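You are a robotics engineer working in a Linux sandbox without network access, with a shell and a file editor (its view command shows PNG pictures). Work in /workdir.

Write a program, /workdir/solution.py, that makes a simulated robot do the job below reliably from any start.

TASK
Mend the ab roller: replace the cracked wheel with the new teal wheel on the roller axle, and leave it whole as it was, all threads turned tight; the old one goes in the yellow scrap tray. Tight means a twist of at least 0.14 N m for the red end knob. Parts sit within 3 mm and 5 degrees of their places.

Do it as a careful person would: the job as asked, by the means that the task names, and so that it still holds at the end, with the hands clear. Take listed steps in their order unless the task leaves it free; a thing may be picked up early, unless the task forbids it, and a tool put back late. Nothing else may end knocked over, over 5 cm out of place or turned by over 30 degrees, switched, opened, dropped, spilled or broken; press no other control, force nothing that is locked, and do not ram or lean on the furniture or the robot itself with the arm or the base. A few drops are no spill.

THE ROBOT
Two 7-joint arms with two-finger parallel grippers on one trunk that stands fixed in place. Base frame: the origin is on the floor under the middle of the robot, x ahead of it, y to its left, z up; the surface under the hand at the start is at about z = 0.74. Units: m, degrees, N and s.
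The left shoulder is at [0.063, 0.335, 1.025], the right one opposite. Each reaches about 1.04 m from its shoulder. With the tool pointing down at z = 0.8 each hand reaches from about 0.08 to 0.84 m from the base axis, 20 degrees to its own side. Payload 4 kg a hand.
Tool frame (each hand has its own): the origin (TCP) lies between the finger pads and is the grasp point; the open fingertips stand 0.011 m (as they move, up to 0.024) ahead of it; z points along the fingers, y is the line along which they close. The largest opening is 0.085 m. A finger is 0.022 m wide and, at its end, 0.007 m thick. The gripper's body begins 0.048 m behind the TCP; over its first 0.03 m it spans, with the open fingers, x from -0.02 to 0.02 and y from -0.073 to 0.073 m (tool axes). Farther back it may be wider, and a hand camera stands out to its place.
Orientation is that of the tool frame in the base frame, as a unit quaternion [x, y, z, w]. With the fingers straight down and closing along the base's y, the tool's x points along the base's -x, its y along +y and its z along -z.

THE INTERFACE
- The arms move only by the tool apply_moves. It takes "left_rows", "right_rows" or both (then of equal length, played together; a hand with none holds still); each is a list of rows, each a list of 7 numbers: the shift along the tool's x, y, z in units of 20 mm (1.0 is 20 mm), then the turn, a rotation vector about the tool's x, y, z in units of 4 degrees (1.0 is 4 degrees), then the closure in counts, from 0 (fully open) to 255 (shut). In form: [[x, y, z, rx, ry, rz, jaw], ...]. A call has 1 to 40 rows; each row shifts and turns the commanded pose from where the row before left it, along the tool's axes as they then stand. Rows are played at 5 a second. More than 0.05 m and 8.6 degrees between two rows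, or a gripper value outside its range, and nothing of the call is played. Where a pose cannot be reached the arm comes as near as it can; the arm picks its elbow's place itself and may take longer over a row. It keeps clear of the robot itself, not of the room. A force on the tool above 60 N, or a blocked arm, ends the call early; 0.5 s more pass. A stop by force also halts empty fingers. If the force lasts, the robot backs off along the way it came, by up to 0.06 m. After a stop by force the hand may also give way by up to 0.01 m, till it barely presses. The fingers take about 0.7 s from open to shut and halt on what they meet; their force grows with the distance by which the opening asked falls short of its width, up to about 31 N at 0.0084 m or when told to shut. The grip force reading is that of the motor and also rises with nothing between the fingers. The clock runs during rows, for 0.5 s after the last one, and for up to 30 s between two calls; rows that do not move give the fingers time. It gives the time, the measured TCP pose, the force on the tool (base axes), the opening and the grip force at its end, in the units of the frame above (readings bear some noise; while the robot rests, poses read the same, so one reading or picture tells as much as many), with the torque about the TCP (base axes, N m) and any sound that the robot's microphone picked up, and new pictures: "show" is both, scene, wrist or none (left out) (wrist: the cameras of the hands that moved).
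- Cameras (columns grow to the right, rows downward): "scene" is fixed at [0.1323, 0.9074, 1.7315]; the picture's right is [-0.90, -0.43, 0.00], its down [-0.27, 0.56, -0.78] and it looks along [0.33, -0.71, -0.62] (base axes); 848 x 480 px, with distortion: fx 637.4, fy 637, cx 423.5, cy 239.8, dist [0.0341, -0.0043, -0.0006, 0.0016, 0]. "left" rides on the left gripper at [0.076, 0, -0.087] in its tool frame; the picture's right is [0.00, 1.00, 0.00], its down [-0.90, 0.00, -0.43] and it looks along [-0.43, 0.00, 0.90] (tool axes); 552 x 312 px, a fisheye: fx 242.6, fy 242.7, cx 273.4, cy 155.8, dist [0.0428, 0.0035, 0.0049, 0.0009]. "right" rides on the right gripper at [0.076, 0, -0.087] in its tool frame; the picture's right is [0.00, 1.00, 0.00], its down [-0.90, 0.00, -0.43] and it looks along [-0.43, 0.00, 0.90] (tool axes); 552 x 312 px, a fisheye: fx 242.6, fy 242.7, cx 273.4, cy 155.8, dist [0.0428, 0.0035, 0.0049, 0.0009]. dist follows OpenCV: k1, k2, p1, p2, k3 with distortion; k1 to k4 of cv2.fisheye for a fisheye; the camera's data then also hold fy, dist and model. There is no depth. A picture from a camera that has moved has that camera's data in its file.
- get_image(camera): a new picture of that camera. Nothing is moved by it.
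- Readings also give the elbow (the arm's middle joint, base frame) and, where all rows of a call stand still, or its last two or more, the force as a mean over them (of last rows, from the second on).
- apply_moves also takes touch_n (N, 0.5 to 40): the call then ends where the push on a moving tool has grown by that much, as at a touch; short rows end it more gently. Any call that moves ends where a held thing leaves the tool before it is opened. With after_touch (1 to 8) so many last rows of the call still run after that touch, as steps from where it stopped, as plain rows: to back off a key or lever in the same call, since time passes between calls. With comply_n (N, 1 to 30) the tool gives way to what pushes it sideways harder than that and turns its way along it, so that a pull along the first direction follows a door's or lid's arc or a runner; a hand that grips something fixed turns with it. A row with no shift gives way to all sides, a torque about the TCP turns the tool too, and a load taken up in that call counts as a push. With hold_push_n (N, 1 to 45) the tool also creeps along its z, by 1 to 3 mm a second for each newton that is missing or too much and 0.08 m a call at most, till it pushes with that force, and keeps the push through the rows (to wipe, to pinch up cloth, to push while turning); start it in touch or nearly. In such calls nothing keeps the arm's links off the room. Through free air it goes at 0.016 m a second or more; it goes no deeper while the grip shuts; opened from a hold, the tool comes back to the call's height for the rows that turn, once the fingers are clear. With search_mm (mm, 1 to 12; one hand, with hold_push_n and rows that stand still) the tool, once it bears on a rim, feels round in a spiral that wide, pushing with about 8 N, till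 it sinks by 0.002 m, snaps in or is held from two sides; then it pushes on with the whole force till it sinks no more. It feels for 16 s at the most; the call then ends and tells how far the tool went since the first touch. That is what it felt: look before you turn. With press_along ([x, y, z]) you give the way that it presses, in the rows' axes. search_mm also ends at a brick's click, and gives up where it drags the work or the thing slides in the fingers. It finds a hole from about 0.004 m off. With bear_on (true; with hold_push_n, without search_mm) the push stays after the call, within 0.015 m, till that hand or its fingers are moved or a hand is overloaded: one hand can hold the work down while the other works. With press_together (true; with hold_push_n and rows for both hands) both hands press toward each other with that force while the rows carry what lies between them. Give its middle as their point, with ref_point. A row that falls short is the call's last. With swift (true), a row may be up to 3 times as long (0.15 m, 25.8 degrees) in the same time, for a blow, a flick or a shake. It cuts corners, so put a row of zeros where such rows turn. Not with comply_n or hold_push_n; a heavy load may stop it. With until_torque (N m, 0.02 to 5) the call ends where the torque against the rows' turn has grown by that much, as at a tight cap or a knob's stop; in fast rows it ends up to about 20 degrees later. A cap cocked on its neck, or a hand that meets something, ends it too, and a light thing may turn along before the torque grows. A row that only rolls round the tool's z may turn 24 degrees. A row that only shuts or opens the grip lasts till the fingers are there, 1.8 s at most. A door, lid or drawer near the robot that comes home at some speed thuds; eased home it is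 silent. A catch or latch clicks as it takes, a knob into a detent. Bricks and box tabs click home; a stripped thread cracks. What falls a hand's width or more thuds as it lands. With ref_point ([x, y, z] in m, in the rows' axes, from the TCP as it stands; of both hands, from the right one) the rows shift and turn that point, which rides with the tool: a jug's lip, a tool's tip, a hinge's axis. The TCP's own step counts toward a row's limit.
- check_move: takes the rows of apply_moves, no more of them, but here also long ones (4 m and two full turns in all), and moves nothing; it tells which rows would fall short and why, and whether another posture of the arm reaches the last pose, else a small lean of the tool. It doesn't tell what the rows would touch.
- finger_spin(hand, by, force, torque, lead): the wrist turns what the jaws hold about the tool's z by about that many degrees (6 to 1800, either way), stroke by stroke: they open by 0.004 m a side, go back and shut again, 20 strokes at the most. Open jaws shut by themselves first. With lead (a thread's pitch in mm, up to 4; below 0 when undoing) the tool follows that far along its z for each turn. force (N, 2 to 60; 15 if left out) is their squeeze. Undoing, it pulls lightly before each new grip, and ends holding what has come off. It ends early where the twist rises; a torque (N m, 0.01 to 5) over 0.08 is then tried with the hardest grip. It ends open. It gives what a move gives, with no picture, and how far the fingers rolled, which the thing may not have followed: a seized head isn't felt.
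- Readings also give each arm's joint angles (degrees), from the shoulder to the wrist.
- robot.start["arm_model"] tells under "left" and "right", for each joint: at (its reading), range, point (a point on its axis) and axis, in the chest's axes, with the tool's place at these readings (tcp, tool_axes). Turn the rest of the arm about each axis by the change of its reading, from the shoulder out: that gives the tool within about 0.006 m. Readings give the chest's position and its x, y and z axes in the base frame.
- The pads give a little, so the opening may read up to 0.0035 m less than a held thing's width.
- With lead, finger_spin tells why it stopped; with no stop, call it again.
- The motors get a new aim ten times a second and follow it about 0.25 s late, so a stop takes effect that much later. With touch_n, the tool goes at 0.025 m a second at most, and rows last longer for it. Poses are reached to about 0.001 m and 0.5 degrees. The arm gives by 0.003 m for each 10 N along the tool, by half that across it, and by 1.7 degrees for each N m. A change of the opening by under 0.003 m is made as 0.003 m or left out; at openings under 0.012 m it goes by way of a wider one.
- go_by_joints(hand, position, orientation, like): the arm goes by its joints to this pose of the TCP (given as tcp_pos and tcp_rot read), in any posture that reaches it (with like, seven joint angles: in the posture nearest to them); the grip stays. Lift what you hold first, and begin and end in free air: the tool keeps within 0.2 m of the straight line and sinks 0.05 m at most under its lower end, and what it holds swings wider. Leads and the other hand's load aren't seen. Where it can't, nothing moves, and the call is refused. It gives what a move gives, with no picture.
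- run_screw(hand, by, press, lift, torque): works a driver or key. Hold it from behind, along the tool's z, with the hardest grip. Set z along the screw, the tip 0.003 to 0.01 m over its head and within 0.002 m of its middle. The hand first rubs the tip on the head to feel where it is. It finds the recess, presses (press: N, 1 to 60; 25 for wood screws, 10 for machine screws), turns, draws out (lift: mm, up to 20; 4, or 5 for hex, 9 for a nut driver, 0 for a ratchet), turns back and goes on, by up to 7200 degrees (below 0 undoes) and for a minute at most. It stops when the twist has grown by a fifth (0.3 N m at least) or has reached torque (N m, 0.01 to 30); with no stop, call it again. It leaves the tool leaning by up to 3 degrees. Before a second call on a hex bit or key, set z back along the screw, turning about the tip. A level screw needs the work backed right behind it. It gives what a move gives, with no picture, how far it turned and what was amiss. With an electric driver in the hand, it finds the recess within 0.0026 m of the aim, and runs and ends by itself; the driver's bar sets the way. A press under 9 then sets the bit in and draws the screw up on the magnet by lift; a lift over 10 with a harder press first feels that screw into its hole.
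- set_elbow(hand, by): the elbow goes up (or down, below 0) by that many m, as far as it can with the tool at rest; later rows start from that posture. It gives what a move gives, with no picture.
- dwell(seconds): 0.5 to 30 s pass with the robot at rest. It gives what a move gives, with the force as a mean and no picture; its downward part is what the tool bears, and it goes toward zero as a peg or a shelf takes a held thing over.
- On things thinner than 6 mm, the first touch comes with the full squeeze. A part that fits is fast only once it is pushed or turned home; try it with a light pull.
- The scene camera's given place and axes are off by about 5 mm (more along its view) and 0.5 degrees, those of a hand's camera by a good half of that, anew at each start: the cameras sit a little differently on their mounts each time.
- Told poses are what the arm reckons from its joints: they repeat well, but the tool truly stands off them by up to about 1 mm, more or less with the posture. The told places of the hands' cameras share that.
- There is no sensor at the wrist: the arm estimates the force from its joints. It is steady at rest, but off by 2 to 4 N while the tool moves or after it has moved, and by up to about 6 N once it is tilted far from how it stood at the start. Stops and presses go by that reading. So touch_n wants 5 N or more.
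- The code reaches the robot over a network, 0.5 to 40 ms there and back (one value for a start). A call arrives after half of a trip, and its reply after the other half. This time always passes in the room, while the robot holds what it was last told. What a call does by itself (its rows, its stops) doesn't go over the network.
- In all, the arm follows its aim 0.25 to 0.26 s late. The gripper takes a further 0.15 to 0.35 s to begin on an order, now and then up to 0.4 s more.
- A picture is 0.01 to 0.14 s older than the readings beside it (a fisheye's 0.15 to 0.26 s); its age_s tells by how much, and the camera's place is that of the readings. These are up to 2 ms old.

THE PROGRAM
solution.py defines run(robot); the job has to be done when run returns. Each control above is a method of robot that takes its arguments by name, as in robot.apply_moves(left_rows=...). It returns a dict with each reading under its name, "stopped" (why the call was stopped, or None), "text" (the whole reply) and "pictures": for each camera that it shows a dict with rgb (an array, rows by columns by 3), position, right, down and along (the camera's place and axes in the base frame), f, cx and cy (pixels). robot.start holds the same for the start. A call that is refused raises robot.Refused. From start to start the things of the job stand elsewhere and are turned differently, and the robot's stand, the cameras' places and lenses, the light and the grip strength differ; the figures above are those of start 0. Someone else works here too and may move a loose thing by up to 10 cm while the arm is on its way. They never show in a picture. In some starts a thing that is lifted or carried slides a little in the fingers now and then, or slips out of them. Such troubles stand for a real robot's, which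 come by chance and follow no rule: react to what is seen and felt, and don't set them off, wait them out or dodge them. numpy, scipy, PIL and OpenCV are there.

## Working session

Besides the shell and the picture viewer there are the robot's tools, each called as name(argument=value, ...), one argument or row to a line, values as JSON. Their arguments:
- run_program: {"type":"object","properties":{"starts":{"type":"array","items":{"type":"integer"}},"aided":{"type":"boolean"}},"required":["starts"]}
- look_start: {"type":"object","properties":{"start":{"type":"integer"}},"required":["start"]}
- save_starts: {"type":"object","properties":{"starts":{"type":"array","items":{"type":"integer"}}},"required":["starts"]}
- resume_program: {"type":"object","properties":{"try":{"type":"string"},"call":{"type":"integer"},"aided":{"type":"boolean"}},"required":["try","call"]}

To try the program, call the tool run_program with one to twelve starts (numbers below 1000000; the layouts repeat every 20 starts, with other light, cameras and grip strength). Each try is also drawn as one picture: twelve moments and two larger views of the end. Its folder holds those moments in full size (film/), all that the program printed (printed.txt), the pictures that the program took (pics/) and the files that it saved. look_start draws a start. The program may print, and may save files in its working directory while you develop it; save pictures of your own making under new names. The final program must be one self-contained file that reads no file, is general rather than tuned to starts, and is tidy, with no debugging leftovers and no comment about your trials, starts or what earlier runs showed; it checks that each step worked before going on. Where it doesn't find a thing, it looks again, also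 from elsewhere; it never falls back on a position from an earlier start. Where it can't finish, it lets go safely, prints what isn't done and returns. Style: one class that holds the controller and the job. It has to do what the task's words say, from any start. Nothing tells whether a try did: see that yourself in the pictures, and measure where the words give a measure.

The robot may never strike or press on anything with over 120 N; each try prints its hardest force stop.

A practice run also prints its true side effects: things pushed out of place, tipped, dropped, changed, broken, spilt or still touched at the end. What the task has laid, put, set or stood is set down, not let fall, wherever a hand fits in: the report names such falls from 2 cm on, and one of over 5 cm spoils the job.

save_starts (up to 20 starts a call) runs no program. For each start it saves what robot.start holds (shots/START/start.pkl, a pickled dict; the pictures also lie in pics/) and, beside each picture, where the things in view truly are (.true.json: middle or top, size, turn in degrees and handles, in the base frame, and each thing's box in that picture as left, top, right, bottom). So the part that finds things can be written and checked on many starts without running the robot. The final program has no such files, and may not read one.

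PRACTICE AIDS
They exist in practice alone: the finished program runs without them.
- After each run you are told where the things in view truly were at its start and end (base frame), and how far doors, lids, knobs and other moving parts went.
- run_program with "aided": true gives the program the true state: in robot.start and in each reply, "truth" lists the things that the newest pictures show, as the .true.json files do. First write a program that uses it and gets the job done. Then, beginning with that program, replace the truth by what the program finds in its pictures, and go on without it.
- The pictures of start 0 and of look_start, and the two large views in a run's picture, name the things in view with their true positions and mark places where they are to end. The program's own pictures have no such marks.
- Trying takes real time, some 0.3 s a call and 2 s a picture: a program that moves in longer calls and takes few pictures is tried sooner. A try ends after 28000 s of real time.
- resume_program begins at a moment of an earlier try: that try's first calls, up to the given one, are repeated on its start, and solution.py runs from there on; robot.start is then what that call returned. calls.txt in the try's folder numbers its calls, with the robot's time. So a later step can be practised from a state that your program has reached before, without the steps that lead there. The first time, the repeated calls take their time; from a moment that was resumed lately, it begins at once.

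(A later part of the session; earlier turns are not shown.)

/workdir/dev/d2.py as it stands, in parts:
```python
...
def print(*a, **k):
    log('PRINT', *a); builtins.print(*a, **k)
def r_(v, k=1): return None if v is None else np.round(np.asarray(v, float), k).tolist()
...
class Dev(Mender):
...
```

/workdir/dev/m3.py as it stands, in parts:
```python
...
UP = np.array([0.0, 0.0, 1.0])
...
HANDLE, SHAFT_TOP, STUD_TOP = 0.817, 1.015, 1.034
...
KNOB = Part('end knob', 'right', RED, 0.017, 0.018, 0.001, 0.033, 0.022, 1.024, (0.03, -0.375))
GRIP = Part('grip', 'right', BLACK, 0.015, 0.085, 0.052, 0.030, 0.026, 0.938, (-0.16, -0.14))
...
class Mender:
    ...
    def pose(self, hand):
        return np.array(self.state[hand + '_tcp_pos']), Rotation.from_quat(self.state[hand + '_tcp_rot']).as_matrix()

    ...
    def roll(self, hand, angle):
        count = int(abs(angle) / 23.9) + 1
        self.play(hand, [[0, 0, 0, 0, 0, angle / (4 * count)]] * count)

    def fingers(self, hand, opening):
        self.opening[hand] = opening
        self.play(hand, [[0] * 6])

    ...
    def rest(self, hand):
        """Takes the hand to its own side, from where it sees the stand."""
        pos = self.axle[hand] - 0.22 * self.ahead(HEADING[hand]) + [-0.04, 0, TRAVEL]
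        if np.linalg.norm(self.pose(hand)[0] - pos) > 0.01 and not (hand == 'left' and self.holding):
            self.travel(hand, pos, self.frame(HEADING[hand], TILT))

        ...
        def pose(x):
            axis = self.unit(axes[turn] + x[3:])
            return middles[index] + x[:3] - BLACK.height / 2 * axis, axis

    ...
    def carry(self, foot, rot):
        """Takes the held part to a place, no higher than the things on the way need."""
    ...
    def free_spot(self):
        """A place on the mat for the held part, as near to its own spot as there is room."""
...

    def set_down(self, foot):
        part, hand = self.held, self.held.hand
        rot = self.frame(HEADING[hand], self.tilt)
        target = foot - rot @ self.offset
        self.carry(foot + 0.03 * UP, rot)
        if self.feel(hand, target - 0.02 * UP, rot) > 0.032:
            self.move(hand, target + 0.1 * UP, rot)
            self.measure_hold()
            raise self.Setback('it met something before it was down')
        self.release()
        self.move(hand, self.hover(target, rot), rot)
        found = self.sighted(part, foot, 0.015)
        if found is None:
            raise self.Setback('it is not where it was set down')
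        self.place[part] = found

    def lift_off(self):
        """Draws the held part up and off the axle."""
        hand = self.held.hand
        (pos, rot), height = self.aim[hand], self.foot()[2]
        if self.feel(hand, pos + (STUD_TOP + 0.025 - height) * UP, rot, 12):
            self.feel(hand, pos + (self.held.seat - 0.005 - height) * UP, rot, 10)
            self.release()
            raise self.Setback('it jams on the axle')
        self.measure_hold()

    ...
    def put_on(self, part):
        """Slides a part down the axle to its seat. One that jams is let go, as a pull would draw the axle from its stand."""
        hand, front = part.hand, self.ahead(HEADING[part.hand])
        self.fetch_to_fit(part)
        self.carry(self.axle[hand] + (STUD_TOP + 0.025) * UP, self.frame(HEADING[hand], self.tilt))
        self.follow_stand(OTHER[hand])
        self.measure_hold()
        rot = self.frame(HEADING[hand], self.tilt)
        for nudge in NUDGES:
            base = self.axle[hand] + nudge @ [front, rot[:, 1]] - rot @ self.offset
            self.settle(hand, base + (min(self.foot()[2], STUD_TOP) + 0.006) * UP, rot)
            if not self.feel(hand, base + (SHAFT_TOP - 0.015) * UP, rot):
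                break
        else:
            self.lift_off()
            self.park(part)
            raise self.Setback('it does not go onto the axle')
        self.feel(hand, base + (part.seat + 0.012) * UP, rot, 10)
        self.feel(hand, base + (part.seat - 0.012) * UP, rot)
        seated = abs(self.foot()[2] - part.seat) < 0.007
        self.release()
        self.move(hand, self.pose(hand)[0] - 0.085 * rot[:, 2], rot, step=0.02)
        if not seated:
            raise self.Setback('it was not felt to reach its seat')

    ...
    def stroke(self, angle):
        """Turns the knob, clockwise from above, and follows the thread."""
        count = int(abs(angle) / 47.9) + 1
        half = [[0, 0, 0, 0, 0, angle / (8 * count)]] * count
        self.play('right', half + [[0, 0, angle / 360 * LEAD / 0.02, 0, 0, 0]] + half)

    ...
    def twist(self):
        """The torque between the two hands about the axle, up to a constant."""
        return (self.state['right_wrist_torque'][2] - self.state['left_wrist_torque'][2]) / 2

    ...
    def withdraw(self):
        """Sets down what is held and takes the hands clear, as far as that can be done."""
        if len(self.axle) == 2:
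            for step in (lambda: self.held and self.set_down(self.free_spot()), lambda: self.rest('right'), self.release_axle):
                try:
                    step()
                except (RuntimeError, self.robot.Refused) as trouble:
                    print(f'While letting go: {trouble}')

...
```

run_program(
  starts=[600,601,602,603,604,605,606,607,608,609,610,611],
)

```text
start 600: the program ran to its end; ended at 847 s after 520 calls; force stops 0; side effects: none; picture: runs/037_start600/film.png
truly, at the start (base frame, m): teal wheel middle [0.578, 0.221, 0.765], turned 140.0 degrees; orange spacer middle [0.59, 0.03, 0.885], turned -90.0 degrees; teal wheel middle [0.59, 0.03, 0.909], turned -90.0 degrees; white collar middle [0.59, 0.03, 0.932], turned -90.0 degrees; black grip middle [0.59, 0.03, 0.98], turned -90.0 degrees; red end knob middle [0.59, 0.03, 1.033], turned -90.0 degrees; cracked wheel middle [0.59, 0.03, 0.861], turned -90.0 degrees; scrap top [0.6, -0.185, 0.752], turned -90.0 degrees
truly, at the end (base frame, m): teal wheel middle [0.591, 0.028, 0.861], turned -110.0 degrees; teal wheel middle [0.591, 0.029, 0.909], turned 21.0 degrees; white collar middle [0.591, 0.029, 0.932], turned 21.0 degrees; black grip middle [0.591, 0.029, 0.98], turned 21.0 degrees; red end knob middle [0.591, 0.029, 1.033], turned 96.0 degrees; cracked wheel middle [0.603, -0.188, 0.769], turned -89.0 degrees; scrap top [0.6, -0.185, 0.752], turned -90.0 degrees; roller axle middle [0.591, 0.029, 0.894], turned 20.0 degrees; yellow scrap tray middle [0.6, -0.185, 0.762], turned -90.0 degrees; repair stand middle [0.591, 0.029, 0.773], turned -90.0 degrees; ab roller board middle [0.54, 0.03, 0.744], turned -90.0 degrees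; leaflet middle [0.815, 0.03, 0.873], turned -90.0 degrees
The roller is mended, its knob is tight and the cracked wheel lies in the tray.

start 601: the program ran to its end; ended at 799 s after 510 calls; force stops 0; side effects: none; picture: runs/037_start601/film.png
truly, at the start (base frame, m): teal wheel middle [0.506, 0.21, 0.765], turned 156.0 degrees; orange spacer middle [0.49, -0.07, 0.885], turned -90.0 degrees; teal wheel middle [0.49, -0.07, 0.909], turned -90.0 degrees; white collar middle [0.49, -0.07, 0.932], turned -90.0 degrees; black grip middle [0.49, -0.07, 0.98], turned -90.0 degrees; red end knob middle [0.49, -0.07, 1.033], turned -90.0 degrees; cracked wheel middle [0.49, -0.07, 0.861], turned -90.0 degrees; scrap top [0.5, -0.285, 0.752], turned -90.0 degrees; roller axle middle [0.49, -0.07, 0.894], turned -90.0 degrees
truly, at the end (base frame, m): teal wheel middle [0.49, -0.071, 0.861], turned 68.0 degrees; orange spacer middle [0.49, -0.071, 0.885], turned 178.0 degrees; teal wheel middle [0.49, -0.071, 0.909], turned 178.0 degrees; white collar middle [0.49, -0.071, 0.932], turned 178.0 degrees; black grip middle [0.489, -0.071, 0.98], turned 180.0 degrees; red end knob middle [0.49, -0.071, 1.033], turned -106.0 degrees; cracked wheel middle [0.502, -0.289, 0.769], turned -88.0 degrees; scrap top [0.5, -0.285, 0.752], turned -90.0 degrees; roller axle middle [0.49, -0.071, 0.894], turned -179.0 degrees; yellow scrap tray middle [0.5, -0.285, 0.762], turned -90.0 degrees; repair stand middle [0.49, -0.07, 0.773], turned -90.0 degrees; ab roller board middle [0.44, -0.07, 0.744], turned -90.0 degrees; leaflet middle [0.715, -0.07, 0.873], turned -90.0 degrees
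The roller is mended, its knob is tight and the cracked wheel lies in the tray.

start 602: the program ran to its end; ended at 793 s after 504 calls; force stops 0; side effects: none; picture: runs/037_start602/film.png
truly, at the start (base frame, m): teal wheel middle [0.56, 0.264, 0.765], turned 178.0 degrees; orange spacer middle [0.54, 0.03, 0.885], turned -90.0 degrees; teal wheel middle [0.54, 0.03, 0.909], turned -90.0 degrees; white collar middle [0.54, 0.03, 0.932], turned -90.0 degrees; black grip middle [0.54, 0.03, 0.98], turned -90.0 degrees; red end knob middle [0.54, 0.03, 1.033], turned -90.0 degrees; cracked wheel middle [0.54, 0.03, 0.861], turned -90.0 degrees; scrap top [0.55, -0.185, 0.752], turned -90.0 degrees; roller axle middle [0.54, 0.03, 0.894], turned -90.0 degrees; ab roller board middle [0.49, 0.03, 0.744], turned -90.0 degrees; yellow scrap tray middle [0.55, -0.185, 0.762], turned -90.0 degrees; repair stand middle [0.54, 0.03, 0.773], turned -90.0 degrees
truly, at the end (base frame, m): teal wheel middle [0.539, 0.03, 0.861], turned 108.0 degrees; orange spacer middle [0.54, 0.03, 0.885], turned -159.0 degrees; teal wheel middle [0.539, 0.03, 0.909], turned -159.0 degrees; white collar middle [0.54, 0.03, 0.932], turned -160.0 degrees; black grip middle [0.539, 0.029, 0.98], turned -160.0 degrees; red end knob middle [0.54, 0.03, 1.033], turned -82.0 degrees; cracked wheel middle [0.55, -0.189, 0.769], turned -89.0 degrees; scrap top [0.55, -0.185, 0.752], turned -90.0 degrees; roller axle middle [0.54, 0.03, 0.894], turned -159.0 degrees; yellow scrap tray middle [0.55, -0.185, 0.762], turned -90.0 degrees; repair stand middle [0.54, 0.03, 0.773], turned -90.0 degrees; ab roller board middle [0.49, 0.03, 0.744], turned -90.0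 degrees; leaflet middle [0.767, 0.03, 0.873], turned -90.0 degrees
The roller is mended, its knob is tight and the cracked wheel lies in the tray.

start 603: the program ran to its end; ended at 830 s after 511 calls; force stops 0; side effects: none; picture: runs/037_start603/film.png
truly, at the start (base frame, m): teal wheel middle [0.517, 0.311, 0.765], turned 96.0 degrees; orange spacer middle [0.54, 0.08, 0.885], turned -90.0 degrees; teal wheel middle [0.54, 0.08, 0.909], turned -90.0 degrees; white collar middle [0.54, 0.08, 0.932], turned -90.0 degrees; black grip middle [0.54, 0.08, 0.98], turned -90.0 degrees; red end knob middle [0.54, 0.08, 1.033], turned -90.0 degrees; cracked wheel middle [0.54, 0.08, 0.861], turned -90.0 degrees; scrap top [0.55, -0.135, 0.752], turned -90.0 degrees; roller axle middle [0.54, 0.08, 0.894], turned -90.0 degrees; yellow scrap tray middle [0.55, -0.135, 0.762], turned -90.0 degrees; repair stand middle [0.54, 0.08, 0.773], turned -90.0 degrees; ab roller board middle [0.49, 0.08, 0.744], turned -90.0 degrees
truly, at the end (base frame, m): teal wheel middle [0.539, 0.079, 0.861], turned 15.0 degrees; orange spacer middle [0.54, 0.08, 0.885], turned -168.0 degrees; teal wheel middle [0.539, 0.08, 0.909], turned -168.0 degrees; white collar middle [0.541, 0.079, 0.932], turned -167.0 degrees; black grip middle [0.54, 0.08, 0.98], turned -167.0 degrees; red end knob middle [0.54, 0.079, 1.033], turned -91.0 degrees; cracked wheel middle [0.553, -0.139, 0.769], turned -88.0 degrees; scrap top [0.55, -0.135, 0.752], turned -90.0 degrees; roller axle middle [0.54, 0.079, 0.894], turned -166.0 degrees; yellow scrap tray middle [0.55, -0.135, 0.762], turned -90.0 degrees; repair stand middle [0.54, 0.08, 0.773], turned -90.0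 degrees; ab roller board middle [0.49, 0.08, 0.744], turned -90.0 degrees; leaflet middle [0.765, 0.08, 0.873], turned -90.0 degrees
The roller is mended, its knob is tight and the cracked wheel lies in the tray.

start 604: the program ran to its end; ended at 793 s after 503 calls; force stops 0; side effects: none; picture: runs/037_start604/film.png
truly, at the start (base frame, m): teal wheel middle [0.414, 0.105, 0.765], turned -171.0 degrees; orange spacer middle [0.49, -0.12, 0.885], turned -90.0 degrees; teal wheel middle [0.49, -0.12, 0.909], turned -90.0 degrees; white collar middle [0.49, -0.12, 0.932], turned -90.0 degrees; black grip middle [0.49, -0.12, 0.98], turned -90.0 degrees; red end knob middle [0.49, -0.12, 1.033], turned -90.0 degrees; cracked wheel middle [0.49, -0.12, 0.861], turned -90.0 degrees; scrap top [0.5, -0.335, 0.752], turned -90.0 degrees; roller axle middle [0.49, -0.12, 0.894], turned -90.0 degrees; repair stand middle [0.49, -0.12, 0.773], turned -90.0 degrees; ab roller board middle [0.44, -0.12, 0.744], turned -90.0 degrees; leaflet middle [0.715, -0.12, 0.873], turned -90.0 degrees
truly, at the end (base frame, m): teal wheel middle [0.488, -0.12, 0.861], turned 165.0 degrees; orange spacer middle [0.489, -0.12, 0.885], turned -112.0 degrees; teal wheel middle [0.489, -0.12, 0.909], turned -111.0 degrees; white collar middle [0.489, -0.12, 0.932], turned -111.0 degrees; black grip middle [0.489, -0.12, 0.98], turned -112.0 degrees; red end knob middle [0.489, -0.119, 1.033], turned -37.0 degrees; cracked wheel middle [0.504, -0.339, 0.769], turned -87.0 degrees; scrap top [0.5, -0.335, 0.752], turned -90.0 degrees; roller axle middle [0.489, -0.119, 0.894], turned -111.0 degrees; yellow scrap tray middle [0.5, -0.335, 0.762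], turned -90.0 degrees; repair stand middle [0.489, -0.12, 0.773], turned -90.0 degrees; ab roller board middle [0.44, -0.12, 0.744], turned -90.0 degrees; leaflet middle [0.715, -0.12, 0.873], turned -90.0 degrees
The roller is mended, its knob is tight and the cracked wheel lies in the tray.

start 605: the program ran to its end; ended at 872 s after 548 calls; force stops 0; side effects: none; picture: runs/037_start605/film.png
truly, at the start (base frame, m): teal wheel middle [0.534, 0.223, 0.765], turned -126.0 degrees; orange spacer middle [0.59, 0.03, 0.885], turned -90.0 degrees; teal wheel middle [0.59, 0.03, 0.909], turned -90.0 degrees; white collar middle [0.59, 0.03, 0.932], turned -90.0 degrees; black grip middle [0.59, 0.03, 0.98], turned -90.0 degrees; red end knob middle [0.59, 0.03, 1.033], turned -90.0 degrees; cracked wheel middle [0.59, 0.03, 0.861], turned -90.0 degrees; scrap top [0.6, -0.185, 0.752], turned -90.0 degrees; roller axle middle [0.59, 0.03, 0.894], turned -90.0 degrees; ab roller board middle [0.54, 0.03, 0.744], turned -90.0 degrees; repair stand middle [0.59, 0.03, 0.773], turned -90.0 degrees
truly, at the end (base frame, m): teal wheel middle [0.59, 0.029, 0.861], turned 87.0 degrees; orange spacer middle [0.59, 0.029, 0.885], turned 123.0 degrees; teal wheel middle [0.59, 0.03, 0.909], turned 122.0 degrees; white collar middle [0.591, 0.029, 0.932], turned 122.0 degrees; black grip middle [0.591, 0.03, 0.98], turned 123.0 degrees; red end knob middle [0.59, 0.029, 1.033], turned -160.0 degrees; cracked wheel middle [0.6, -0.19, 0.769], turned -89.0 degrees; scrap top [0.6, -0.185, 0.752], turned -90.0 degrees; roller axle middle [0.59, 0.029, 0.894], turned 123.0 degrees; yellow scrap tray middle [0.6, -0.185, 0.762], turned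 -90.0 degrees; repair stand middle [0.59, 0.029, 0.773], turned -90.0 degrees; ab roller board middle [0.54, 0.03, 0.744], turned -90.0 degrees; leaflet middle [0.815, 0.03, 0.873], turned -90.0 degrees
upper wheel: it slipped out of the fingers; trying again
The roller is mended, its knob is tight and the cracked wheel lies in the tray.

start 606: the program ran to its end; ended at 911 s after 582 calls; force stops 0; side effects: none; picture: runs/037_start606/film.png
truly, at the start (base frame, m): teal wheel middle [0.659, 0.285, 0.765], turned 179.0 degrees; orange spacer middle [0.64, -0.02, 0.885], turned -90.0 degrees; teal wheel middle [0.64, -0.02, 0.909], turned -90.0 degrees; white collar middle [0.64, -0.02, 0.932], turned -90.0 degrees; black grip middle [0.64, -0.02, 0.98], turned -90.0 degrees; red end knob middle [0.64, -0.02, 1.033], turned -90.0 degrees; cracked wheel middle [0.64, -0.02, 0.861], turned -90.0 degrees; scrap top [0.65, -0.235, 0.752], turned -90.0 degrees; roller axle middle [0.64, -0.02, 0.894], turned -90.0 degrees
truly, at the end (base frame, m): teal wheel middle [0.64, -0.021, 0.861], turned 127.0 degrees; orange spacer middle [0.64, -0.021, 0.885], turned -142.0 degrees; teal wheel middle [0.64, -0.02, 0.909], turned -142.0 degrees; white collar middle [0.64, -0.021, 0.932], turned -143.0 degrees; black grip middle [0.639, -0.021, 0.98], turned -143.0 degrees; red end knob middle [0.64, -0.021, 1.033], turned -64.0 degrees; cracked wheel middle [0.65, -0.243, 0.769], turned -89.0 degrees; scrap top [0.65, -0.235, 0.752], turned -90.0 degrees; roller axle middle [0.64, -0.021, 0.894], turned -142.0 degrees; yellow scrap tray middle [0.65, -0.235, 0.762], turned -90.0 degrees; repair stand middle [0.64, -0.02, 0.773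], turned -90.0 degrees; ab roller board middle [0.59, -0.02, 0.744], turned -90.0 degrees; leaflet middle [0.865, -0.02, 0.873], turned -90.0 degrees
new wheel: it slipped out of the fingers; trying again
upper wheel: it slipped out of the fingers; trying again
upper wheel: it slipped out of the fingers; trying again
upper wheel: it slipped out of the fingers; trying again
The roller is mended, its knob is tight and the cracked wheel lies in the tray.

start 607: the program ran to its end; ended at 799 s after 508 calls; force stops 0; side effects: none; picture: runs/037_start607/film.png
truly, at the start (base frame, m): teal wheel middle [0.502, 0.22, 0.765], turned 25.0 degrees; orange spacer middle [0.49, -0.07, 0.885], turned -90.0 degrees; teal wheel middle [0.49, -0.07, 0.909], turned -90.0 degrees; white collar middle [0.49, -0.07, 0.932], turned -90.0 degrees; black grip middle [0.49, -0.07, 0.98], turned -90.0 degrees; red end knob middle [0.49, -0.07, 1.033], turned -90.0 degrees; cracked wheel middle [0.49, -0.07, 0.861], turned -90.0 degrees; scrap top [0.5, -0.285, 0.752], turned -90.0 degrees; roller axle middle [0.49, -0.07, 0.894], turned -90.0 degrees; repair stand middle [0.49, -0.07, 0.773], turned -90.0 degrees; ab roller board middle [0.44, -0.07, 0.744], turned -90.0 degrees
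truly, at the end (base frame, m): teal wheel middle [0.489, -0.07, 0.861], turned -91.0 degrees; orange spacer middle [0.489, -0.071, 0.885], turned 159.0 degrees; teal wheel middle [0.489, -0.071, 0.909], turned 159.0 degrees; white collar middle [0.489, -0.071, 0.932], turned 160.0 degrees; black grip middle [0.49, -0.071, 0.98], turned 160.0 degrees; red end knob middle [0.49, -0.07, 1.033], turned -124.0 degrees; cracked wheel middle [0.504, -0.291, 0.769], turned -88.0 degrees; scrap top [0.5, -0.285, 0.752], turned -90.0 degrees; roller axle middle [0.49, -0.071, 0.894], turned 159.0 degrees; yellow scrap tray middle [0.5, -0.285, 0.762], turned -90.0 degrees; repair stand middle [0.49, -0.07, 0.773], turned -90.0 degrees; ab roller board middle [0.44, -0.07, 0.744], turned -90.0 degrees; leaflet middle [0.715, -0.07, 0.873], turned -90.0 degrees
The roller is mended, its knob is tight and the cracked wheel lies in the tray.

start 608: the program ran to its end; ended at 315 s after 207 calls; force stops 0; side effects: ab grip is still touched; picture: runs/037_start608/film.png
truly, at the start (base frame, m): teal wheel middle [0.476, 0.28, 0.765], turned 13.0 degrees; orange spacer middle [0.49, -0.02, 0.885], turned -90.0 degrees; teal wheel middle [0.49, -0.02, 0.909], turned -90.0 degrees; white collar middle [0.49, -0.02, 0.932], turned -90.0 degrees; black grip middle [0.49, -0.02, 0.98], turned -90.0 degrees; red end knob middle [0.49, -0.02, 1.033], turned -90.0 degrees; cracked wheel middle [0.49, -0.02, 0.861], turned -90.0 degrees; scrap top [0.5, -0.235, 0.752], turned -90.0 degrees; roller axle middle [0.49, -0.02, 0.894], turned -90.0 degrees; repair stand middle [0.49, -0.02, 0.773], turned -90.0 degrees; ab roller board middle [0.44, -0.02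, 0.744], turned -90.0 degrees; yellow scrap tray middle [0.5, -0.235, 0.762], turned -90.0 degrees
truly, at the end (base frame, m): teal wheel middle [0.522, 0.324, 0.765], turned 13.0 degrees; teal wheel middle [0.49, -0.02, 0.909], turned -87.0 degrees; white collar middle [0.49, -0.02, 0.932], turned -87.0 degrees; black grip middle [0.451, -0.233, 1.033], turned -90.0 degrees; red end knob middle [0.521, -0.397, 0.757], turned 88.0 degrees; cracked wheel middle [0.49, -0.02, 0.861], turned -87.0 degrees; scrap top [0.5, -0.235, 0.752], turned -90.0 degrees; roller axle middle [0.49, -0.02, 0.894], turned -87.0 degrees; yellow scrap tray middle [0.5, -0.235, 0.762], turned -90.0 degrees; repair stand middle [0.49, -0.02, 0.773], turned -90.0 degrees; ab roller board middle [0.44, -0.02, 0.744], turned -90.0 degrees; leaflet middle [0.715, -0.02, 0.873], turned -90.0 degrees
grip: it met something before it was down; trying again
grip: it met something before it was down; trying again
grip: it met something before it was down; trying again
grip: it met something before it was down; trying again
grip: it met something before it was down; trying again
grip: it met something before it was down; trying again
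grip: it met something before it was down; trying again
grip: it met something before it was down; trying again
While letting go: it met something before it was down
Stopped because all attempts with the grip failed. Not done: take the roller apart; put the cracked wheel in the tray; fit the new wheel and the other parts; screw the end knob tight; see that the roller is whole.

start 609: the program ran to its end; ended at 794 s after 501 calls; force stops 0; side effects: none; picture: runs/037_start609/film.png
truly, at the start (base frame, m): teal wheel middle [0.426, 0.267, 0.765], turned -153.0 degrees; orange spacer middle [0.49, 0.03, 0.885], turned -90.0 degrees; teal wheel middle [0.49, 0.03, 0.909], turned -90.0 degrees; white collar middle [0.49, 0.03, 0.932], turned -90.0 degrees; black grip middle [0.49, 0.03, 0.98], turned -90.0 degrees; red end knob middle [0.49, 0.03, 1.033], turned -90.0 degrees; cracked wheel middle [0.49, 0.03, 0.861], turned -90.0 degrees; scrap top [0.5, -0.185, 0.752], turned -90.0 degrees; roller axle middle [0.49, 0.03, 0.894], turned -90.0 degrees; yellow scrap tray middle [0.5, -0.185, 0.762], turned -90.0 degrees
truly, at the end (base frame, m): teal wheel middle [0.49, 0.03, 0.861], turned -151.0 degrees; orange spacer middle [0.49, 0.029, 0.885], turned -87.0 degrees; teal wheel middle [0.49, 0.03, 0.909], turned -86.0 degrees; white collar middle [0.49, 0.03, 0.932], turned -87.0 degrees; black grip middle [0.49, 0.029, 0.98], turned -87.0 degrees; red end knob middle [0.49, 0.03, 1.033], turned -6.0 degrees; cracked wheel middle [0.501, -0.188, 0.769], turned -88.0 degrees; scrap top [0.5, -0.185, 0.752], turned -90.0 degrees; roller axle middle [0.49, 0.03, 0.894], turned -87.0 degrees; yellow scrap tray middle [0.5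, -0.185, 0.762], turned -90.0 degrees; repair stand middle [0.49, 0.03, 0.773], turned -90.0 degrees; ab roller board middle [0.44, 0.03, 0.744], turned -90.0 degrees; leaflet middle [0.717, 0.032, 0.873], turned -90.0 degrees
The roller is mended, its knob is tight and the cracked wheel lies in the tray.

start 610: the program ran to its end; ended at 828 s after 517 calls; force stops 0; side effects: none; picture: runs/037_start610/film.png
truly, at the start (base frame, m): teal wheel middle [0.522, 0.205, 0.765], turned -86.0 degrees; orange spacer middle [0.49, 0.03, 0.885], turned -90.0 degrees; teal wheel middle [0.49, 0.03, 0.909], turned -90.0 degrees; white collar middle [0.49, 0.03, 0.932], turned -90.0 degrees; black grip middle [0.49, 0.03, 0.98], turned -90.0 degrees; red end knob middle [0.49, 0.03, 1.033], turned -90.0 degrees; cracked wheel middle [0.49, 0.03, 0.861], turned -90.0 degrees; scrap top [0.5, -0.185, 0.752], turned -90.0 degrees; roller axle middle [0.49, 0.03, 0.894], turned -90.0 degrees
truly, at the end (base frame, m): teal wheel middle [0.489, 0.029, 0.861], turned -167.0 degrees; orange spacer middle [0.488, 0.029, 0.885], turned -165.0 degrees; teal wheel middle [0.488, 0.029, 0.909], turned -166.0 degrees; white collar middle [0.489, 0.029, 0.932], turned -166.0 degrees; black grip middle [0.488, 0.029, 0.98], turned -166.0 degrees; red end knob middle [0.489, 0.03, 1.033], turned -90.0 degrees; cracked wheel middle [0.503, -0.192, 0.769], turned -89.0 degrees; scrap top [0.5, -0.185, 0.752], turned -90.0 degrees; roller axle middle [0.489, 0.03, 0.894], turned -166.0 degrees; yellow scrap tray middle [0.5, -0.185, 0.762], turned -90.0 degrees; repair stand middle [0.489, 0.03, 0.773], turned -90.0 degrees; ab roller board middle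 [0.44, 0.03, 0.744], turned -90.0 degrees; leaflet middle [0.715, 0.03, 0.873], turned -90.0 degrees
new wheel: it is not where it was; trying again
The roller is mended, its knob is tight and the cracked wheel lies in the tray.

start 611: the program ran to its end; ended at 844 s after 549 calls; force stops 0; side effects: none; picture: runs/037_start611/film.png
truly, at the start (base frame, m): teal wheel middle [0.519, 0.206, 0.765], turned -41.0 degrees; orange spacer middle [0.59, -0.07, 0.885], turned -90.0 degrees; teal wheel middle [0.59, -0.07, 0.909], turned -90.0 degrees; white collar middle [0.59, -0.07, 0.932], turned -90.0 degrees; black grip middle [0.59, -0.07, 0.98], turned -90.0 degrees; red end knob middle [0.59, -0.07, 1.033], turned -90.0 degrees; cracked wheel middle [0.59, -0.07, 0.861], turned -90.0 degrees; scrap top [0.6, -0.285, 0.752], turned -90.0 degrees; roller axle middle [0.59, -0.07, 0.894], turned -90.0 degrees; yellow scrap tray middle [0.6, -0.285, 0.762], turned -90.0 degrees; ab roller board middle [0.54, -0.07, 0.744], turned -90.0 degrees; repair stand middle [0.59, -0.07, 0.773], turned -90.0 degrees
truly, at the end (base frame, m): teal wheel middle [0.59, -0.071, 0.861], turned -86.0 degrees; orange spacer middle [0.59, -0.071, 0.885], turned -132.0 degrees; teal wheel middle [0.59, -0.071, 0.909], turned -132.0 degrees; white collar middle [0.59, -0.071, 0.932], turned -133.0 degrees; black grip middle [0.591, -0.071, 0.98], turned -132.0 degrees; red end knob middle [0.59, -0.071, 1.033], turned -55.0 degrees; cracked wheel middle [0.604, -0.293, 0.769], turned -89.0 degrees; scrap top [0.6, -0.285, 0.752], turned -90.0 degrees; roller axle middle [0.59, -0.071, 0.894], turned -132.0 degrees; yellow scrap tray middle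 [0.6, -0.285, 0.762], turned -90.0 degrees; repair stand middle [0.59, -0.07, 0.773], turned -90.0 degrees; ab roller board middle [0.54, -0.07, 0.744], turned -90.0 degrees; leaflet middle [0.815, -0.07, 0.873], turned -90.0 degrees
new wheel: it slipped out of the fingers; trying again
new wheel: it slipped out of the fingers; trying again
The roller is mended, its knob is tight and the cracked wheel lies in the tray.
```

```bash
cd /workdir; sed -n 160,182p runs/037_start608/calls.txt | awk '{printf "%s %s %s; ", $1,$2,substr($4,1,5)}'; echo; ls runs/037_start608/film runs/037_start608/pics | grep png | tr '\n' ' '; echo; for s in 606 611; do echo $s; awk '$4!="apply_moves" && $4!="get_image"{printf "%s %s %s; ", $1,$2,substr($4,1,2)}' runs/037_start$s/calls.txt | cut -c230-1500; echo; done
```

```text
160 256.2 apply; 161 257.7 apply; 162 258.7 dwell; 163 258.7 get_i; 164 260.2 apply; 165 260.9 apply; 166 261.6 apply; 167 262.7 apply; 168 264.5 apply; 169 270.0 apply; 170 271.9 apply; 171 274.1 apply; 172 275.6 apply; 173 276.7 apply; 174 277.4 apply; 175 278.3 apply; 176 279.9 apply; 177 281.1 apply; 178 281.8 apply; 179 282.9 apply; 180 284.4 apply; 181 285.6 apply; 182 286.3 apply; 
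00_0s.png 01_18s.png 02_36s.png 03_60s.png 04_77s.png 05_101s.png 06_121s.png 07_144s.png 08_174s.png 09_223s.png 10_270s.png 11_315s.png 000_left.png 000_right.png 000_scene.png 006_right.png 009_left.png 013_left.png 016_left.png 020_left.png 023_left.png 027_left.png 030_left.png 035_left.png 037_right.png 041_right.png 044_right.png 048_right.png 051_right.png 055_right.png 059_right.png 063_left.png 069_left.png 072_left.png 084_left.png 089_right.png 172_right.png 181_right.png 194_left.png 
606
h; 58 61.4 dw; 63 65.0 dw; 70 72.2 dw; 75 80.4 dw; 78 83.3 dw; 81 96.5 go; 151 240.5 dw; 159 255.5 dw; 166 276.3 go; 170 281.9 dw; 183 302.9 dw; 188 308.9 dw; 196 323.4 dw; 203 335.2 dw; 209 343.0 dw; 217 357.7 dw; 224 368.7 dw; 230 376.8 dw; 238 392.0 dw; 245 404.1 dw; 250 413.1 dw; 259 429.2 dw; 263 433.5 dw; 270 441.5 dw; 274 444.9 ch; 277 449.3 dw; 280 451.5 dw; 287 461.1 dw; 289 462.4 dw; 299 479.8 ch; 302 485.2 dw; 305 487.4 dw; 312 498.5 dw; 314 499.7 dw; 325 517.9 ch; 328 521.6 dw; 333 525.2 dw; 339 532.5 dw; 343 537.8 dw; 345 538.0 ch; 348 542.5 dw; 351 545.5 dw; 357 552.0 dw; 362 558.5 dw; 364 558.6 ch; 367 563.1 dw; 371 565.9 dw; 377 573.5 dw; 381 579.1 dw; 383 579.2 ch; 386 583.7 dw; 390 586.6 dw; 397 596.0 dw; 399 597.2 dw; 410 612.8 ch; 413 617.9 dw; 416 620.2 dw; 423 631.2 dw; 425 632.5 dw; 435 646.4 ch; 439 651.9 dw; 442 654.0 dw; 449 663.6 dw; 460 678.9 dw; 463 690.5 go; 471 704.0 ch; 474 709.2 dw; 479 712.7 dw; 487 728.4 dw; 577 906.7 go; 579 909.6 dw; 581 910.6 dw; 

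611
h; 58 61.1 dw; 63 64.7 dw; 73 75.6 dw; 77 80.0 dw; 80 91.4 go; 148 230.1 dw; 156 244.6 dw; 163 264.1 go; 167 269.7 dw; 178 288.2 dw; 183 293.5 dw; 191 306.5 dw; 198 318.6 dw; 204 325.8 dw; 211 338.9 dw; 218 350.0 dw; 224 357.2 dw; 230 370.1 dw; 237 380.7 dw; 242 389.7 dw; 251 406.8 dw; 255 411.1 dw; 262 419.1 dw; 266 421.9 ch; 269 427.7 dw; 274 431.2 dw; 280 437.6 dw; 285 443.9 dw; 287 444.0 ch; 290 448.5 dw; 295 452.1 dw; 301 458.4 dw; 306 465.4 dw; 308 465.5 ch; 311 470.8 dw; 316 474.4 dw; 323 483.8 dw; 325 485.1 dw; 336 503.1 ch; 339 509.2 dw; 342 511.3 dw; 349 522.6 dw; 351 524.0 dw; 363 542.6 ch; 366 546.3 dw; 371 549.9 dw; 378 558.8 dw; 380 560.2 dw; 392 577.4 ch; 395 581.8 dw; 400 586.1 dw; 407 596.9 dw; 409 598.3 dw; 418 611.6 ch; 422 616.8 dw; 426 619.6 dw; 433 628.6 dw; 445 643.6 dw; 448 655.5 go; 456 668.4 ch; 459 672.9 dw; 463 675.8 dw; 471 690.0 dw; 544 840.6 go; 546 842.7 dw; 548 843.8 dw; 
```

View /workdir/runs/037_start608/film.png

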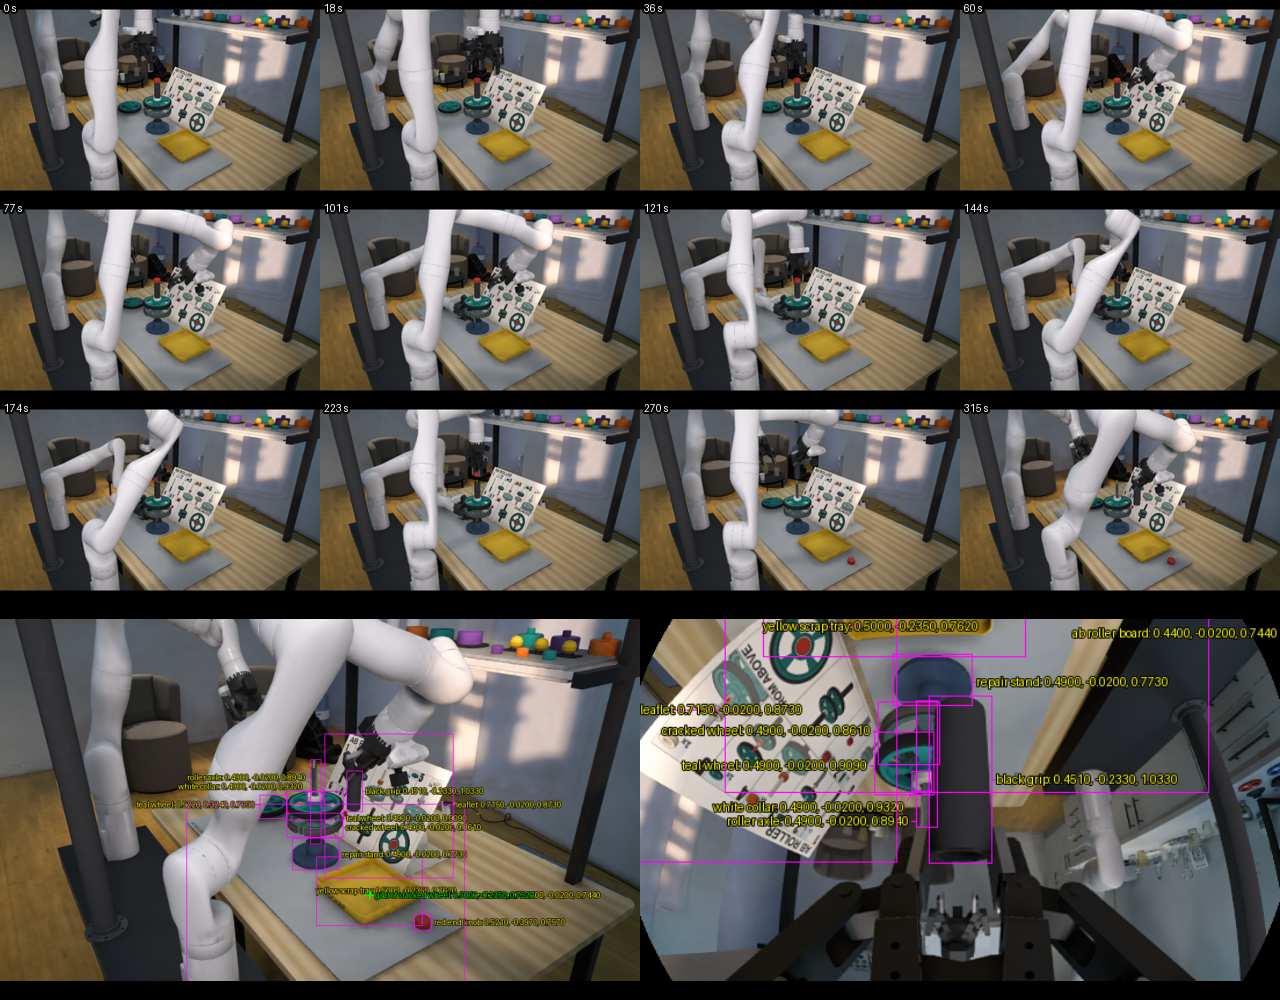

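```bash
cd /workdir && sed -n 334,339p runs/037_start606/calls.txt; cat > solution.py <<'E'
def run(robot):
    s = robot.start
    def show(s): print({k: s[k] for k in ('t', 'left_tcp_pos', 'left_width', 'left_gripper_force', 'stopped')})
    show(s)
    for i in range(3):
        show(robot.dwell(seconds=0.5))
E
grep -h -B2 "left the tool" runs/01[379]_*/log.txt | grep -E "jaw l|!!" | cut -c1-75 | head -40
```

```text
334 525.2 s get_image
335 526.8 s apply_moves
336 528.1 s apply_moves
337 529.0 s apply_moves
338 530.9 s apply_moves
339 532.5 s dwell
  !! 403.9 apply_moves stopped in row 7 (right hand): the held thing left t
  jaw l 0.033 0.042 35.7 [2.7, -0.2, 1.8]
  !! 348.5 apply_moves stopped in row 6 (left hand): the held thing left th
  jaw l 0.033 0.0416 34.5 [2.8, -1.6, 1.6]
  !! 365.9 apply_moves stopped in row 8 (left hand): the held thing left th
  !! 577.3 apply_moves stopped in row 1 (right hand): the held thing left t
  !! 311.1 apply_moves stopped in row 8 (right hand): the held thing left t
  !! 342.2 apply_moves stopped in row 7 (left hand): the held thing left th
  jaw l 0.033 0.042 21.9 [-0.9, -1.4, -1.4]
  !! 534.5 apply_moves stopped in row 5 (left hand): the held thing left th
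  !! 622.9 apply_moves stopped in row 1 (right hand): the held thing left t
  jaw l 0.033 0.042 28.2 [0.8, 0.8, 0.9]
  !! 528.3 apply_moves stopped in row 8 (left hand): the held thing left th
  !! 598.4 apply_moves stopped in row 1 (right hand): the held thing left t
  !! 292.0 apply_moves stopped in row 13 (right hand): the held thing left 
  !! 586.2 apply_moves stopped in row 1 (right hand): the held thing left t
```

resume_program(
  try="037_start606",
  call=338,
)

```text
start 606: the program ran to its end; ended at 534 s after 3 calls; force stops 0; side effects: none; picture: runs/038_start606/film.png
truly, at the start (base frame, m): teal wheel middle [0.659, 0.285, 0.765], turned 179.0 degrees; orange spacer middle [0.64, -0.02, 0.885], turned -90.0 degrees; teal wheel middle [0.64, -0.02, 0.909], turned -90.0 degrees; white collar middle [0.64, -0.02, 0.932], turned -90.0 degrees; black grip middle [0.64, -0.02, 0.98], turned -90.0 degrees; red end knob middle [0.64, -0.02, 1.033], turned -90.0 degrees; cracked wheel middle [0.64, -0.02, 0.861], turned -90.0 degrees; scrap top [0.65, -0.235, 0.752], turned -90.0 degrees; roller axle middle [0.64, -0.02, 0.894], turned -90.0 degrees
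truly, at the end (base frame, m): teal wheel middle [0.64, -0.02, 0.861], turned 179.0 degrees; orange spacer middle [0.64, -0.02, 0.885], turned -89.0 degrees; teal wheel middle [0.534, 0.169, 0.765], turned -89.0 degrees; white collar middle [0.476, -0.28, 0.754], turned -89.0 degrees; black grip middle [0.473, -0.165, 0.79], turned -90.0 degrees; red end knob middle [0.663, -0.4, 0.757], turned 91.0 degrees; cracked wheel middle [0.65, -0.243, 0.769], turned -89.0 degrees; scrap top [0.65, -0.235, 0.752], turned -90.0 degrees; roller axle middle [0.64, -0.02, 0.894], turned -89.0 degrees; yellow scrap tray middle [0.65, -0.235, 0.762], turned -90.0 degrees; repair stand middle [0.64, -0.02, 0.773], turned -90.0 degrees; ab roller board middle [0.59, -0.02, 0.744], turned -90.0 degrees; leaflet middle [0.865, -0.02, 0.873], turned -90.0 degrees
{'t': 530.9, 'left_tcp_pos': [0.5325, 0.1764, 1.0726], 'left_width': 0.0335, 'left_gripper_force': 0.0, 'stopped': 'stopped in row 8 (left hand): the held thing left the tool; the commanded pose is now the measured one'}
{'t': 531.9, 'left_tcp_pos': [0.5325, 0.1765, 1.0727], 'left_width': 0.0335, 'left_gripper_force': 0.0, 'stopped': None}
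{'t': 533.0, 'left_tcp_pos': [0.5325, 0.1765, 1.0727], 'left_width': 0.0335, 'left_gripper_force': 0.1, 'stopped': None}
{'t': 534.0, 'left_tcp_pos': [0.5325, 0.1765, 1.0727], 'left_width': 0.0335, 'left_gripper_force': 0.1, 'stopped': None}
```

```bash
cd /workdir && python - <<'E'
s=open('dev/m3.py').read()
def rep(old,new,n=1):
    global s
    assert s.count(old)==n, (old, s.count(old))
    s=s.replace(old,new)
rep('''    def set_down(self, foot):
        part, hand''','''    def set_down(self, foot, anyhow=False):
        """Lowers the held part until it touches. The grip may touch early, since a slide in the fingers is not seen."""
        part, hand''')
rep("rot) > 0.032:\n","rot) > 0.032 and part is not GRIP and not anyhow:\n")
rep("pos + (STUD_TOP + 0.025 - height) * UP, rot, 12)","pos + (STUD_TOP + 0.035 - height) * UP, rot, 12)")
rep("self.carry(self.axle[hand] + (STUD_TOP + 0.025) * UP, self.frame","self.carry(self.axle[hand] + (STUD_TOP + 0.035) * UP, self.frame")
rep('''            for step in (lambda: self.held and self.set_down(self.free_spot()), lambda: self.rest('right'), self.release_axle):
''','''            for step in (lambda: self.held and self.set_down(self.free_spot(), anyhow=True),
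                         lambda: self.rest('right'), self.release_axle):
''')
open('dev/m4.py','w').write(s)
E
tail -16 runs/037_start609/calls.txt | awk '{printf "%s %s %s; ", $1,$2,substr($4,1,5)}'
cat > dev/x1.py <<'E'
def run(robot):
    m = Dev(robot)
    def show(tag):
        T = []
        for c in ('scene', 'left', 'right'): T += list(robot.get_image(camera=c).get('truth') or ())
        d = {t['name']: t['yaw'] for t in T if t['name'] in ('red end knob', 'roller axle')}
        print(tag, d, round(Mender.twist(m), 3), m.state['right_gripper_force'])
    m.opening = {'left': 0.03, 'right': 0.046}
    print(m.state['left_width'], m.state['left_gripper_force'], m.state['right_width'], m.pose('right')[0])
    show('open')
    m.fingers('right', KNOB.shut); show('shut')
    for i in range(6):
        m.stroke(3 if i < 3 else 10); show(i)
    m.fingers('right', 0.046); show('open')
E
cat dev/m4.py dev/d2.py dev/x1.py > solution.py
```

```text
486 760.1 apply; 487 761.2 apply; 488 762.3 apply; 489 767.0 apply; 490 768.1 apply; 491 771.1 apply; 492 775.0 apply; 493 776.1 apply; 494 778.0 apply; 495 781.0 apply; 496 791.0 go_by; 497 792.1 apply; 498 793.1 dwell; 499 793.2 get_i; 500 794.2 dwell; 501 794.2 get_i; 
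```

resume_program(
  try="037_start609",
  call=489,
  aided=true,
)

```text
start 609: the program ran to its end; ended at 777 s after 35 calls; force stops 0; side effects: ab axle is still touched; picture: runs/039_start609/film.png
truly, at the start (base frame, m): teal wheel middle [0.426, 0.267, 0.765], turned -153.0 degrees; orange spacer middle [0.49, 0.03, 0.885], turned -90.0 degrees; teal wheel middle [0.49, 0.03, 0.909], turned -90.0 degrees; white collar middle [0.49, 0.03, 0.932], turned -90.0 degrees; black grip middle [0.49, 0.03, 0.98], turned -90.0 degrees; red end knob middle [0.49, 0.03, 1.033], turned -90.0 degrees; cracked wheel middle [0.49, 0.03, 0.861], turned -90.0 degrees; scrap top [0.5, -0.185, 0.752], turned -90.0 degrees; roller axle middle [0.49, 0.03, 0.894], turned -90.0 degrees; yellow scrap tray middle [0.5, -0.185, 0.762], turned -90.0 degrees
truly, at the end (base frame, m): teal wheel middle [0.491, 0.03, 0.861], turned -162.0 degrees; orange spacer middle [0.49, 0.029, 0.885], turned -98.0 degrees; teal wheel middle [0.491, 0.029, 0.909], turned -97.0 degrees; white collar middle [0.49, 0.029, 0.932], turned -98.0 degrees; black grip middle [0.49, 0.029, 0.98], turned -98.0 degrees; red end knob middle [0.49, 0.029, 1.033], turned -21.0 degrees; cracked wheel middle [0.501, -0.188, 0.769], turned -88.0 degrees; scrap top [0.5, -0.185, 0.752], turned -90.0 degrees; roller axle middle [0.49, 0.029, 0.894], turned -98.0 degrees; repair stand middle [0.49, 0.03, 0.773], turned -90.0 degrees; ab roller board middle [0.44, 0.03, 0.744], turned -90.0 degrees; leaflet middle [0.717, 0.032, 0.873], turned -90.0 degrees; yellow scrap tray middle [0.5, -0.185, 0.762], turned -90.0 degrees
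0.0296 31.6 0.0459 [0.4892 0.028  1.0482]
open {'red end knob': -6.0, 'roller axle': -87.0} 0.3 0.1
shut {'red end knob': -6.0, 'roller axle': -87.0} 0.335 31.3
0 {'red end knob': -8.0, 'roller axle': -87.0} 0.69 31.5
1 {'red end knob': -11.0, 'roller axle': -87.0} 0.605 31.4
2 {'red end knob': -11.0, 'roller axle': -87.0} 0.775 31.4
3 {'red end knob': -11.0, 'roller axle': -87.0} 0.46 31.7
4 {'red end knob': -12.0, 'roller axle': -88.0} 0.82 31.0
5 {'red end knob': -22.0, 'roller axle': -98.0} 0.645 30.8
open {'red end knob': -21.0, 'roller axle': -98.0} 0.32 0.0
```

```bash
cd /workdir && sed -n 452,490p runs/037_start609/calls.txt | awk '{printf "%s %s; ", $1,$2}'; cat > dev/x1.py <<'E'
def run(robot):
    m = Dev(robot)
    def yaws():
        T = []
        for c in ('scene', 'left', 'right'): T += list(robot.get_image(camera=c).get('truth') or ())
        d = {t['name']: t['yaw'] for t in T}
        return d.get('roller axle'), (d.get('red end knob', 0) - d.get('roller axle', 0)) % 360
    m.opening = {'left': 0.03, 'right': 0.046}
    print(yaws())
    for short in (.001, .002, .003, .004, .0052, .0065, .008):
        m.fingers('left', 0.04); m.fingers('left', GRIP.width - short)
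        free = []
        for i in range(6): m.stroke(4); free.append(Mender.twist(m))
        m.roll('right', -24)
        m.fingers('right', KNOB.shut); m.stroke(10); tw = []
        for i in range(10): m.stroke(4); tw.append(Mender.twist(m))
        m.fingers('right', 0.046); after = Mender.twist(m)
        print('F', m.state['left_gripper_force'], 'free', r_(np.mean(free), 2), r_(np.std(free), 2), 'load', r_(np.mean(tw), 2), r_(np.std(tw), 2), 'drop', r_(tw[-1]-after, 2), yaws())
        m.roll('right', -50)
E
cat dev/m4.py dev/d2.py dev/x1.py > solution.py
```

```text
452 700.0; 453 701.1; 454 706.2; 455 706.9; 456 708.2; 457 713.3; 458 714.4; 459 719.3; 460 720.0; 461 721.3; 462 726.3; 463 727.5; 464 732.3; 465 733.0; 466 733.7; 467 734.4; 468 735.5; 469 736.7; 470 737.9; 471 739.3; 472 740.7; 473 742.2; 474 743.3; 475 744.4; 476 747.4; 477 748.3; 478 749.6; 479 750.8; 480 752.1; 481 753.3; 482 754.8; 483 756.2; 484 757.5; 485 758.8; 486 760.1; 487 761.2; 488 762.3; 489 767.0; 490 768.1; 
```

resume_program(
  try="037_start609",
  call=489,
  aided=true,
)

```text
start 609: the program ran to its end; ended at 951 s after 185 calls; force stops 0; side effects: ab axle is still touched; picture: runs/040_start609/film.png
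truly, at the start (base frame, m): teal wheel middle [0.426, 0.267, 0.765], turned -153.0 degrees; orange spacer middle [0.49, 0.03, 0.885], turned -90.0 degrees; teal wheel middle [0.49, 0.03, 0.909], turned -90.0 degrees; white collar middle [0.49, 0.03, 0.932], turned -90.0 degrees; black grip middle [0.49, 0.03, 0.98], turned -90.0 degrees; red end knob middle [0.49, 0.03, 1.033], turned -90.0 degrees; cracked wheel middle [0.49, 0.03, 0.861], turned -90.0 degrees; scrap top [0.5, -0.185, 0.752], turned -90.0 degrees; roller axle middle [0.49, 0.03, 0.894], turned -90.0 degrees; yellow scrap tray middle [0.5, -0.185, 0.762], turned -90.0 degrees
truly, at the end (base frame, m): teal wheel middle [0.49, 0.03, 0.861], turned -63.0 degrees; orange spacer middle [0.49, 0.03, 0.885], turned 0.0 degrees; teal wheel middle [0.49, 0.03, 0.909], turned 2.0 degrees; white collar middle [0.49, 0.03, 0.932], turned 1.0 degrees; black grip middle [0.49, 0.03, 0.98], turned 1.0 degrees; red end knob middle [0.49, 0.029, 1.033], turned 77.0 degrees; cracked wheel middle [0.501, -0.188, 0.769], turned -88.0 degrees; scrap top [0.5, -0.185, 0.752], turned -90.0 degrees; roller axle middle [0.49, 0.03, 0.894], turned 1.0 degrees; repair stand middle [0.489, 0.03, 0.773], turned -91.0 degrees; ab roller board middle [0.44, 0.03, 0.744], turned -90.0 degrees; leaflet middle [0.717, 0.032, 0.873], turned -90.0 degrees; yellow scrap tray middle [0.5, -0.185, 0.762], turned -90.0 degrees
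(-87.0, 81.0)
F 2.5 free 0.26 0.04 load 0.29 0.04 drop 0.09 (-136.0, 80.0)
F 6.8 free 0.18 0.02 load 0.32 0.03 drop 0.15 (178.0, 76.0)
F 9.3 free 0.15 0.05 load 0.35 0.06 drop 0.19 (140.0, 77.0)
F 14.7 free 0.26 0.02 load 0.44 0.12 drop 0.26 (105.0, 77.0)
F 18.3 free 0.29 0.06 load 0.64 0.06 drop 0.3 (70.0, 77.0)
F 26.9 free 0.38 0.04 load 0.71 0.08 drop 0.48 (36.0, 76.0)
F 31.1 free 0.31 0.02 load 0.81 0.1 drop 0.76 (1.0, 76.0)
```

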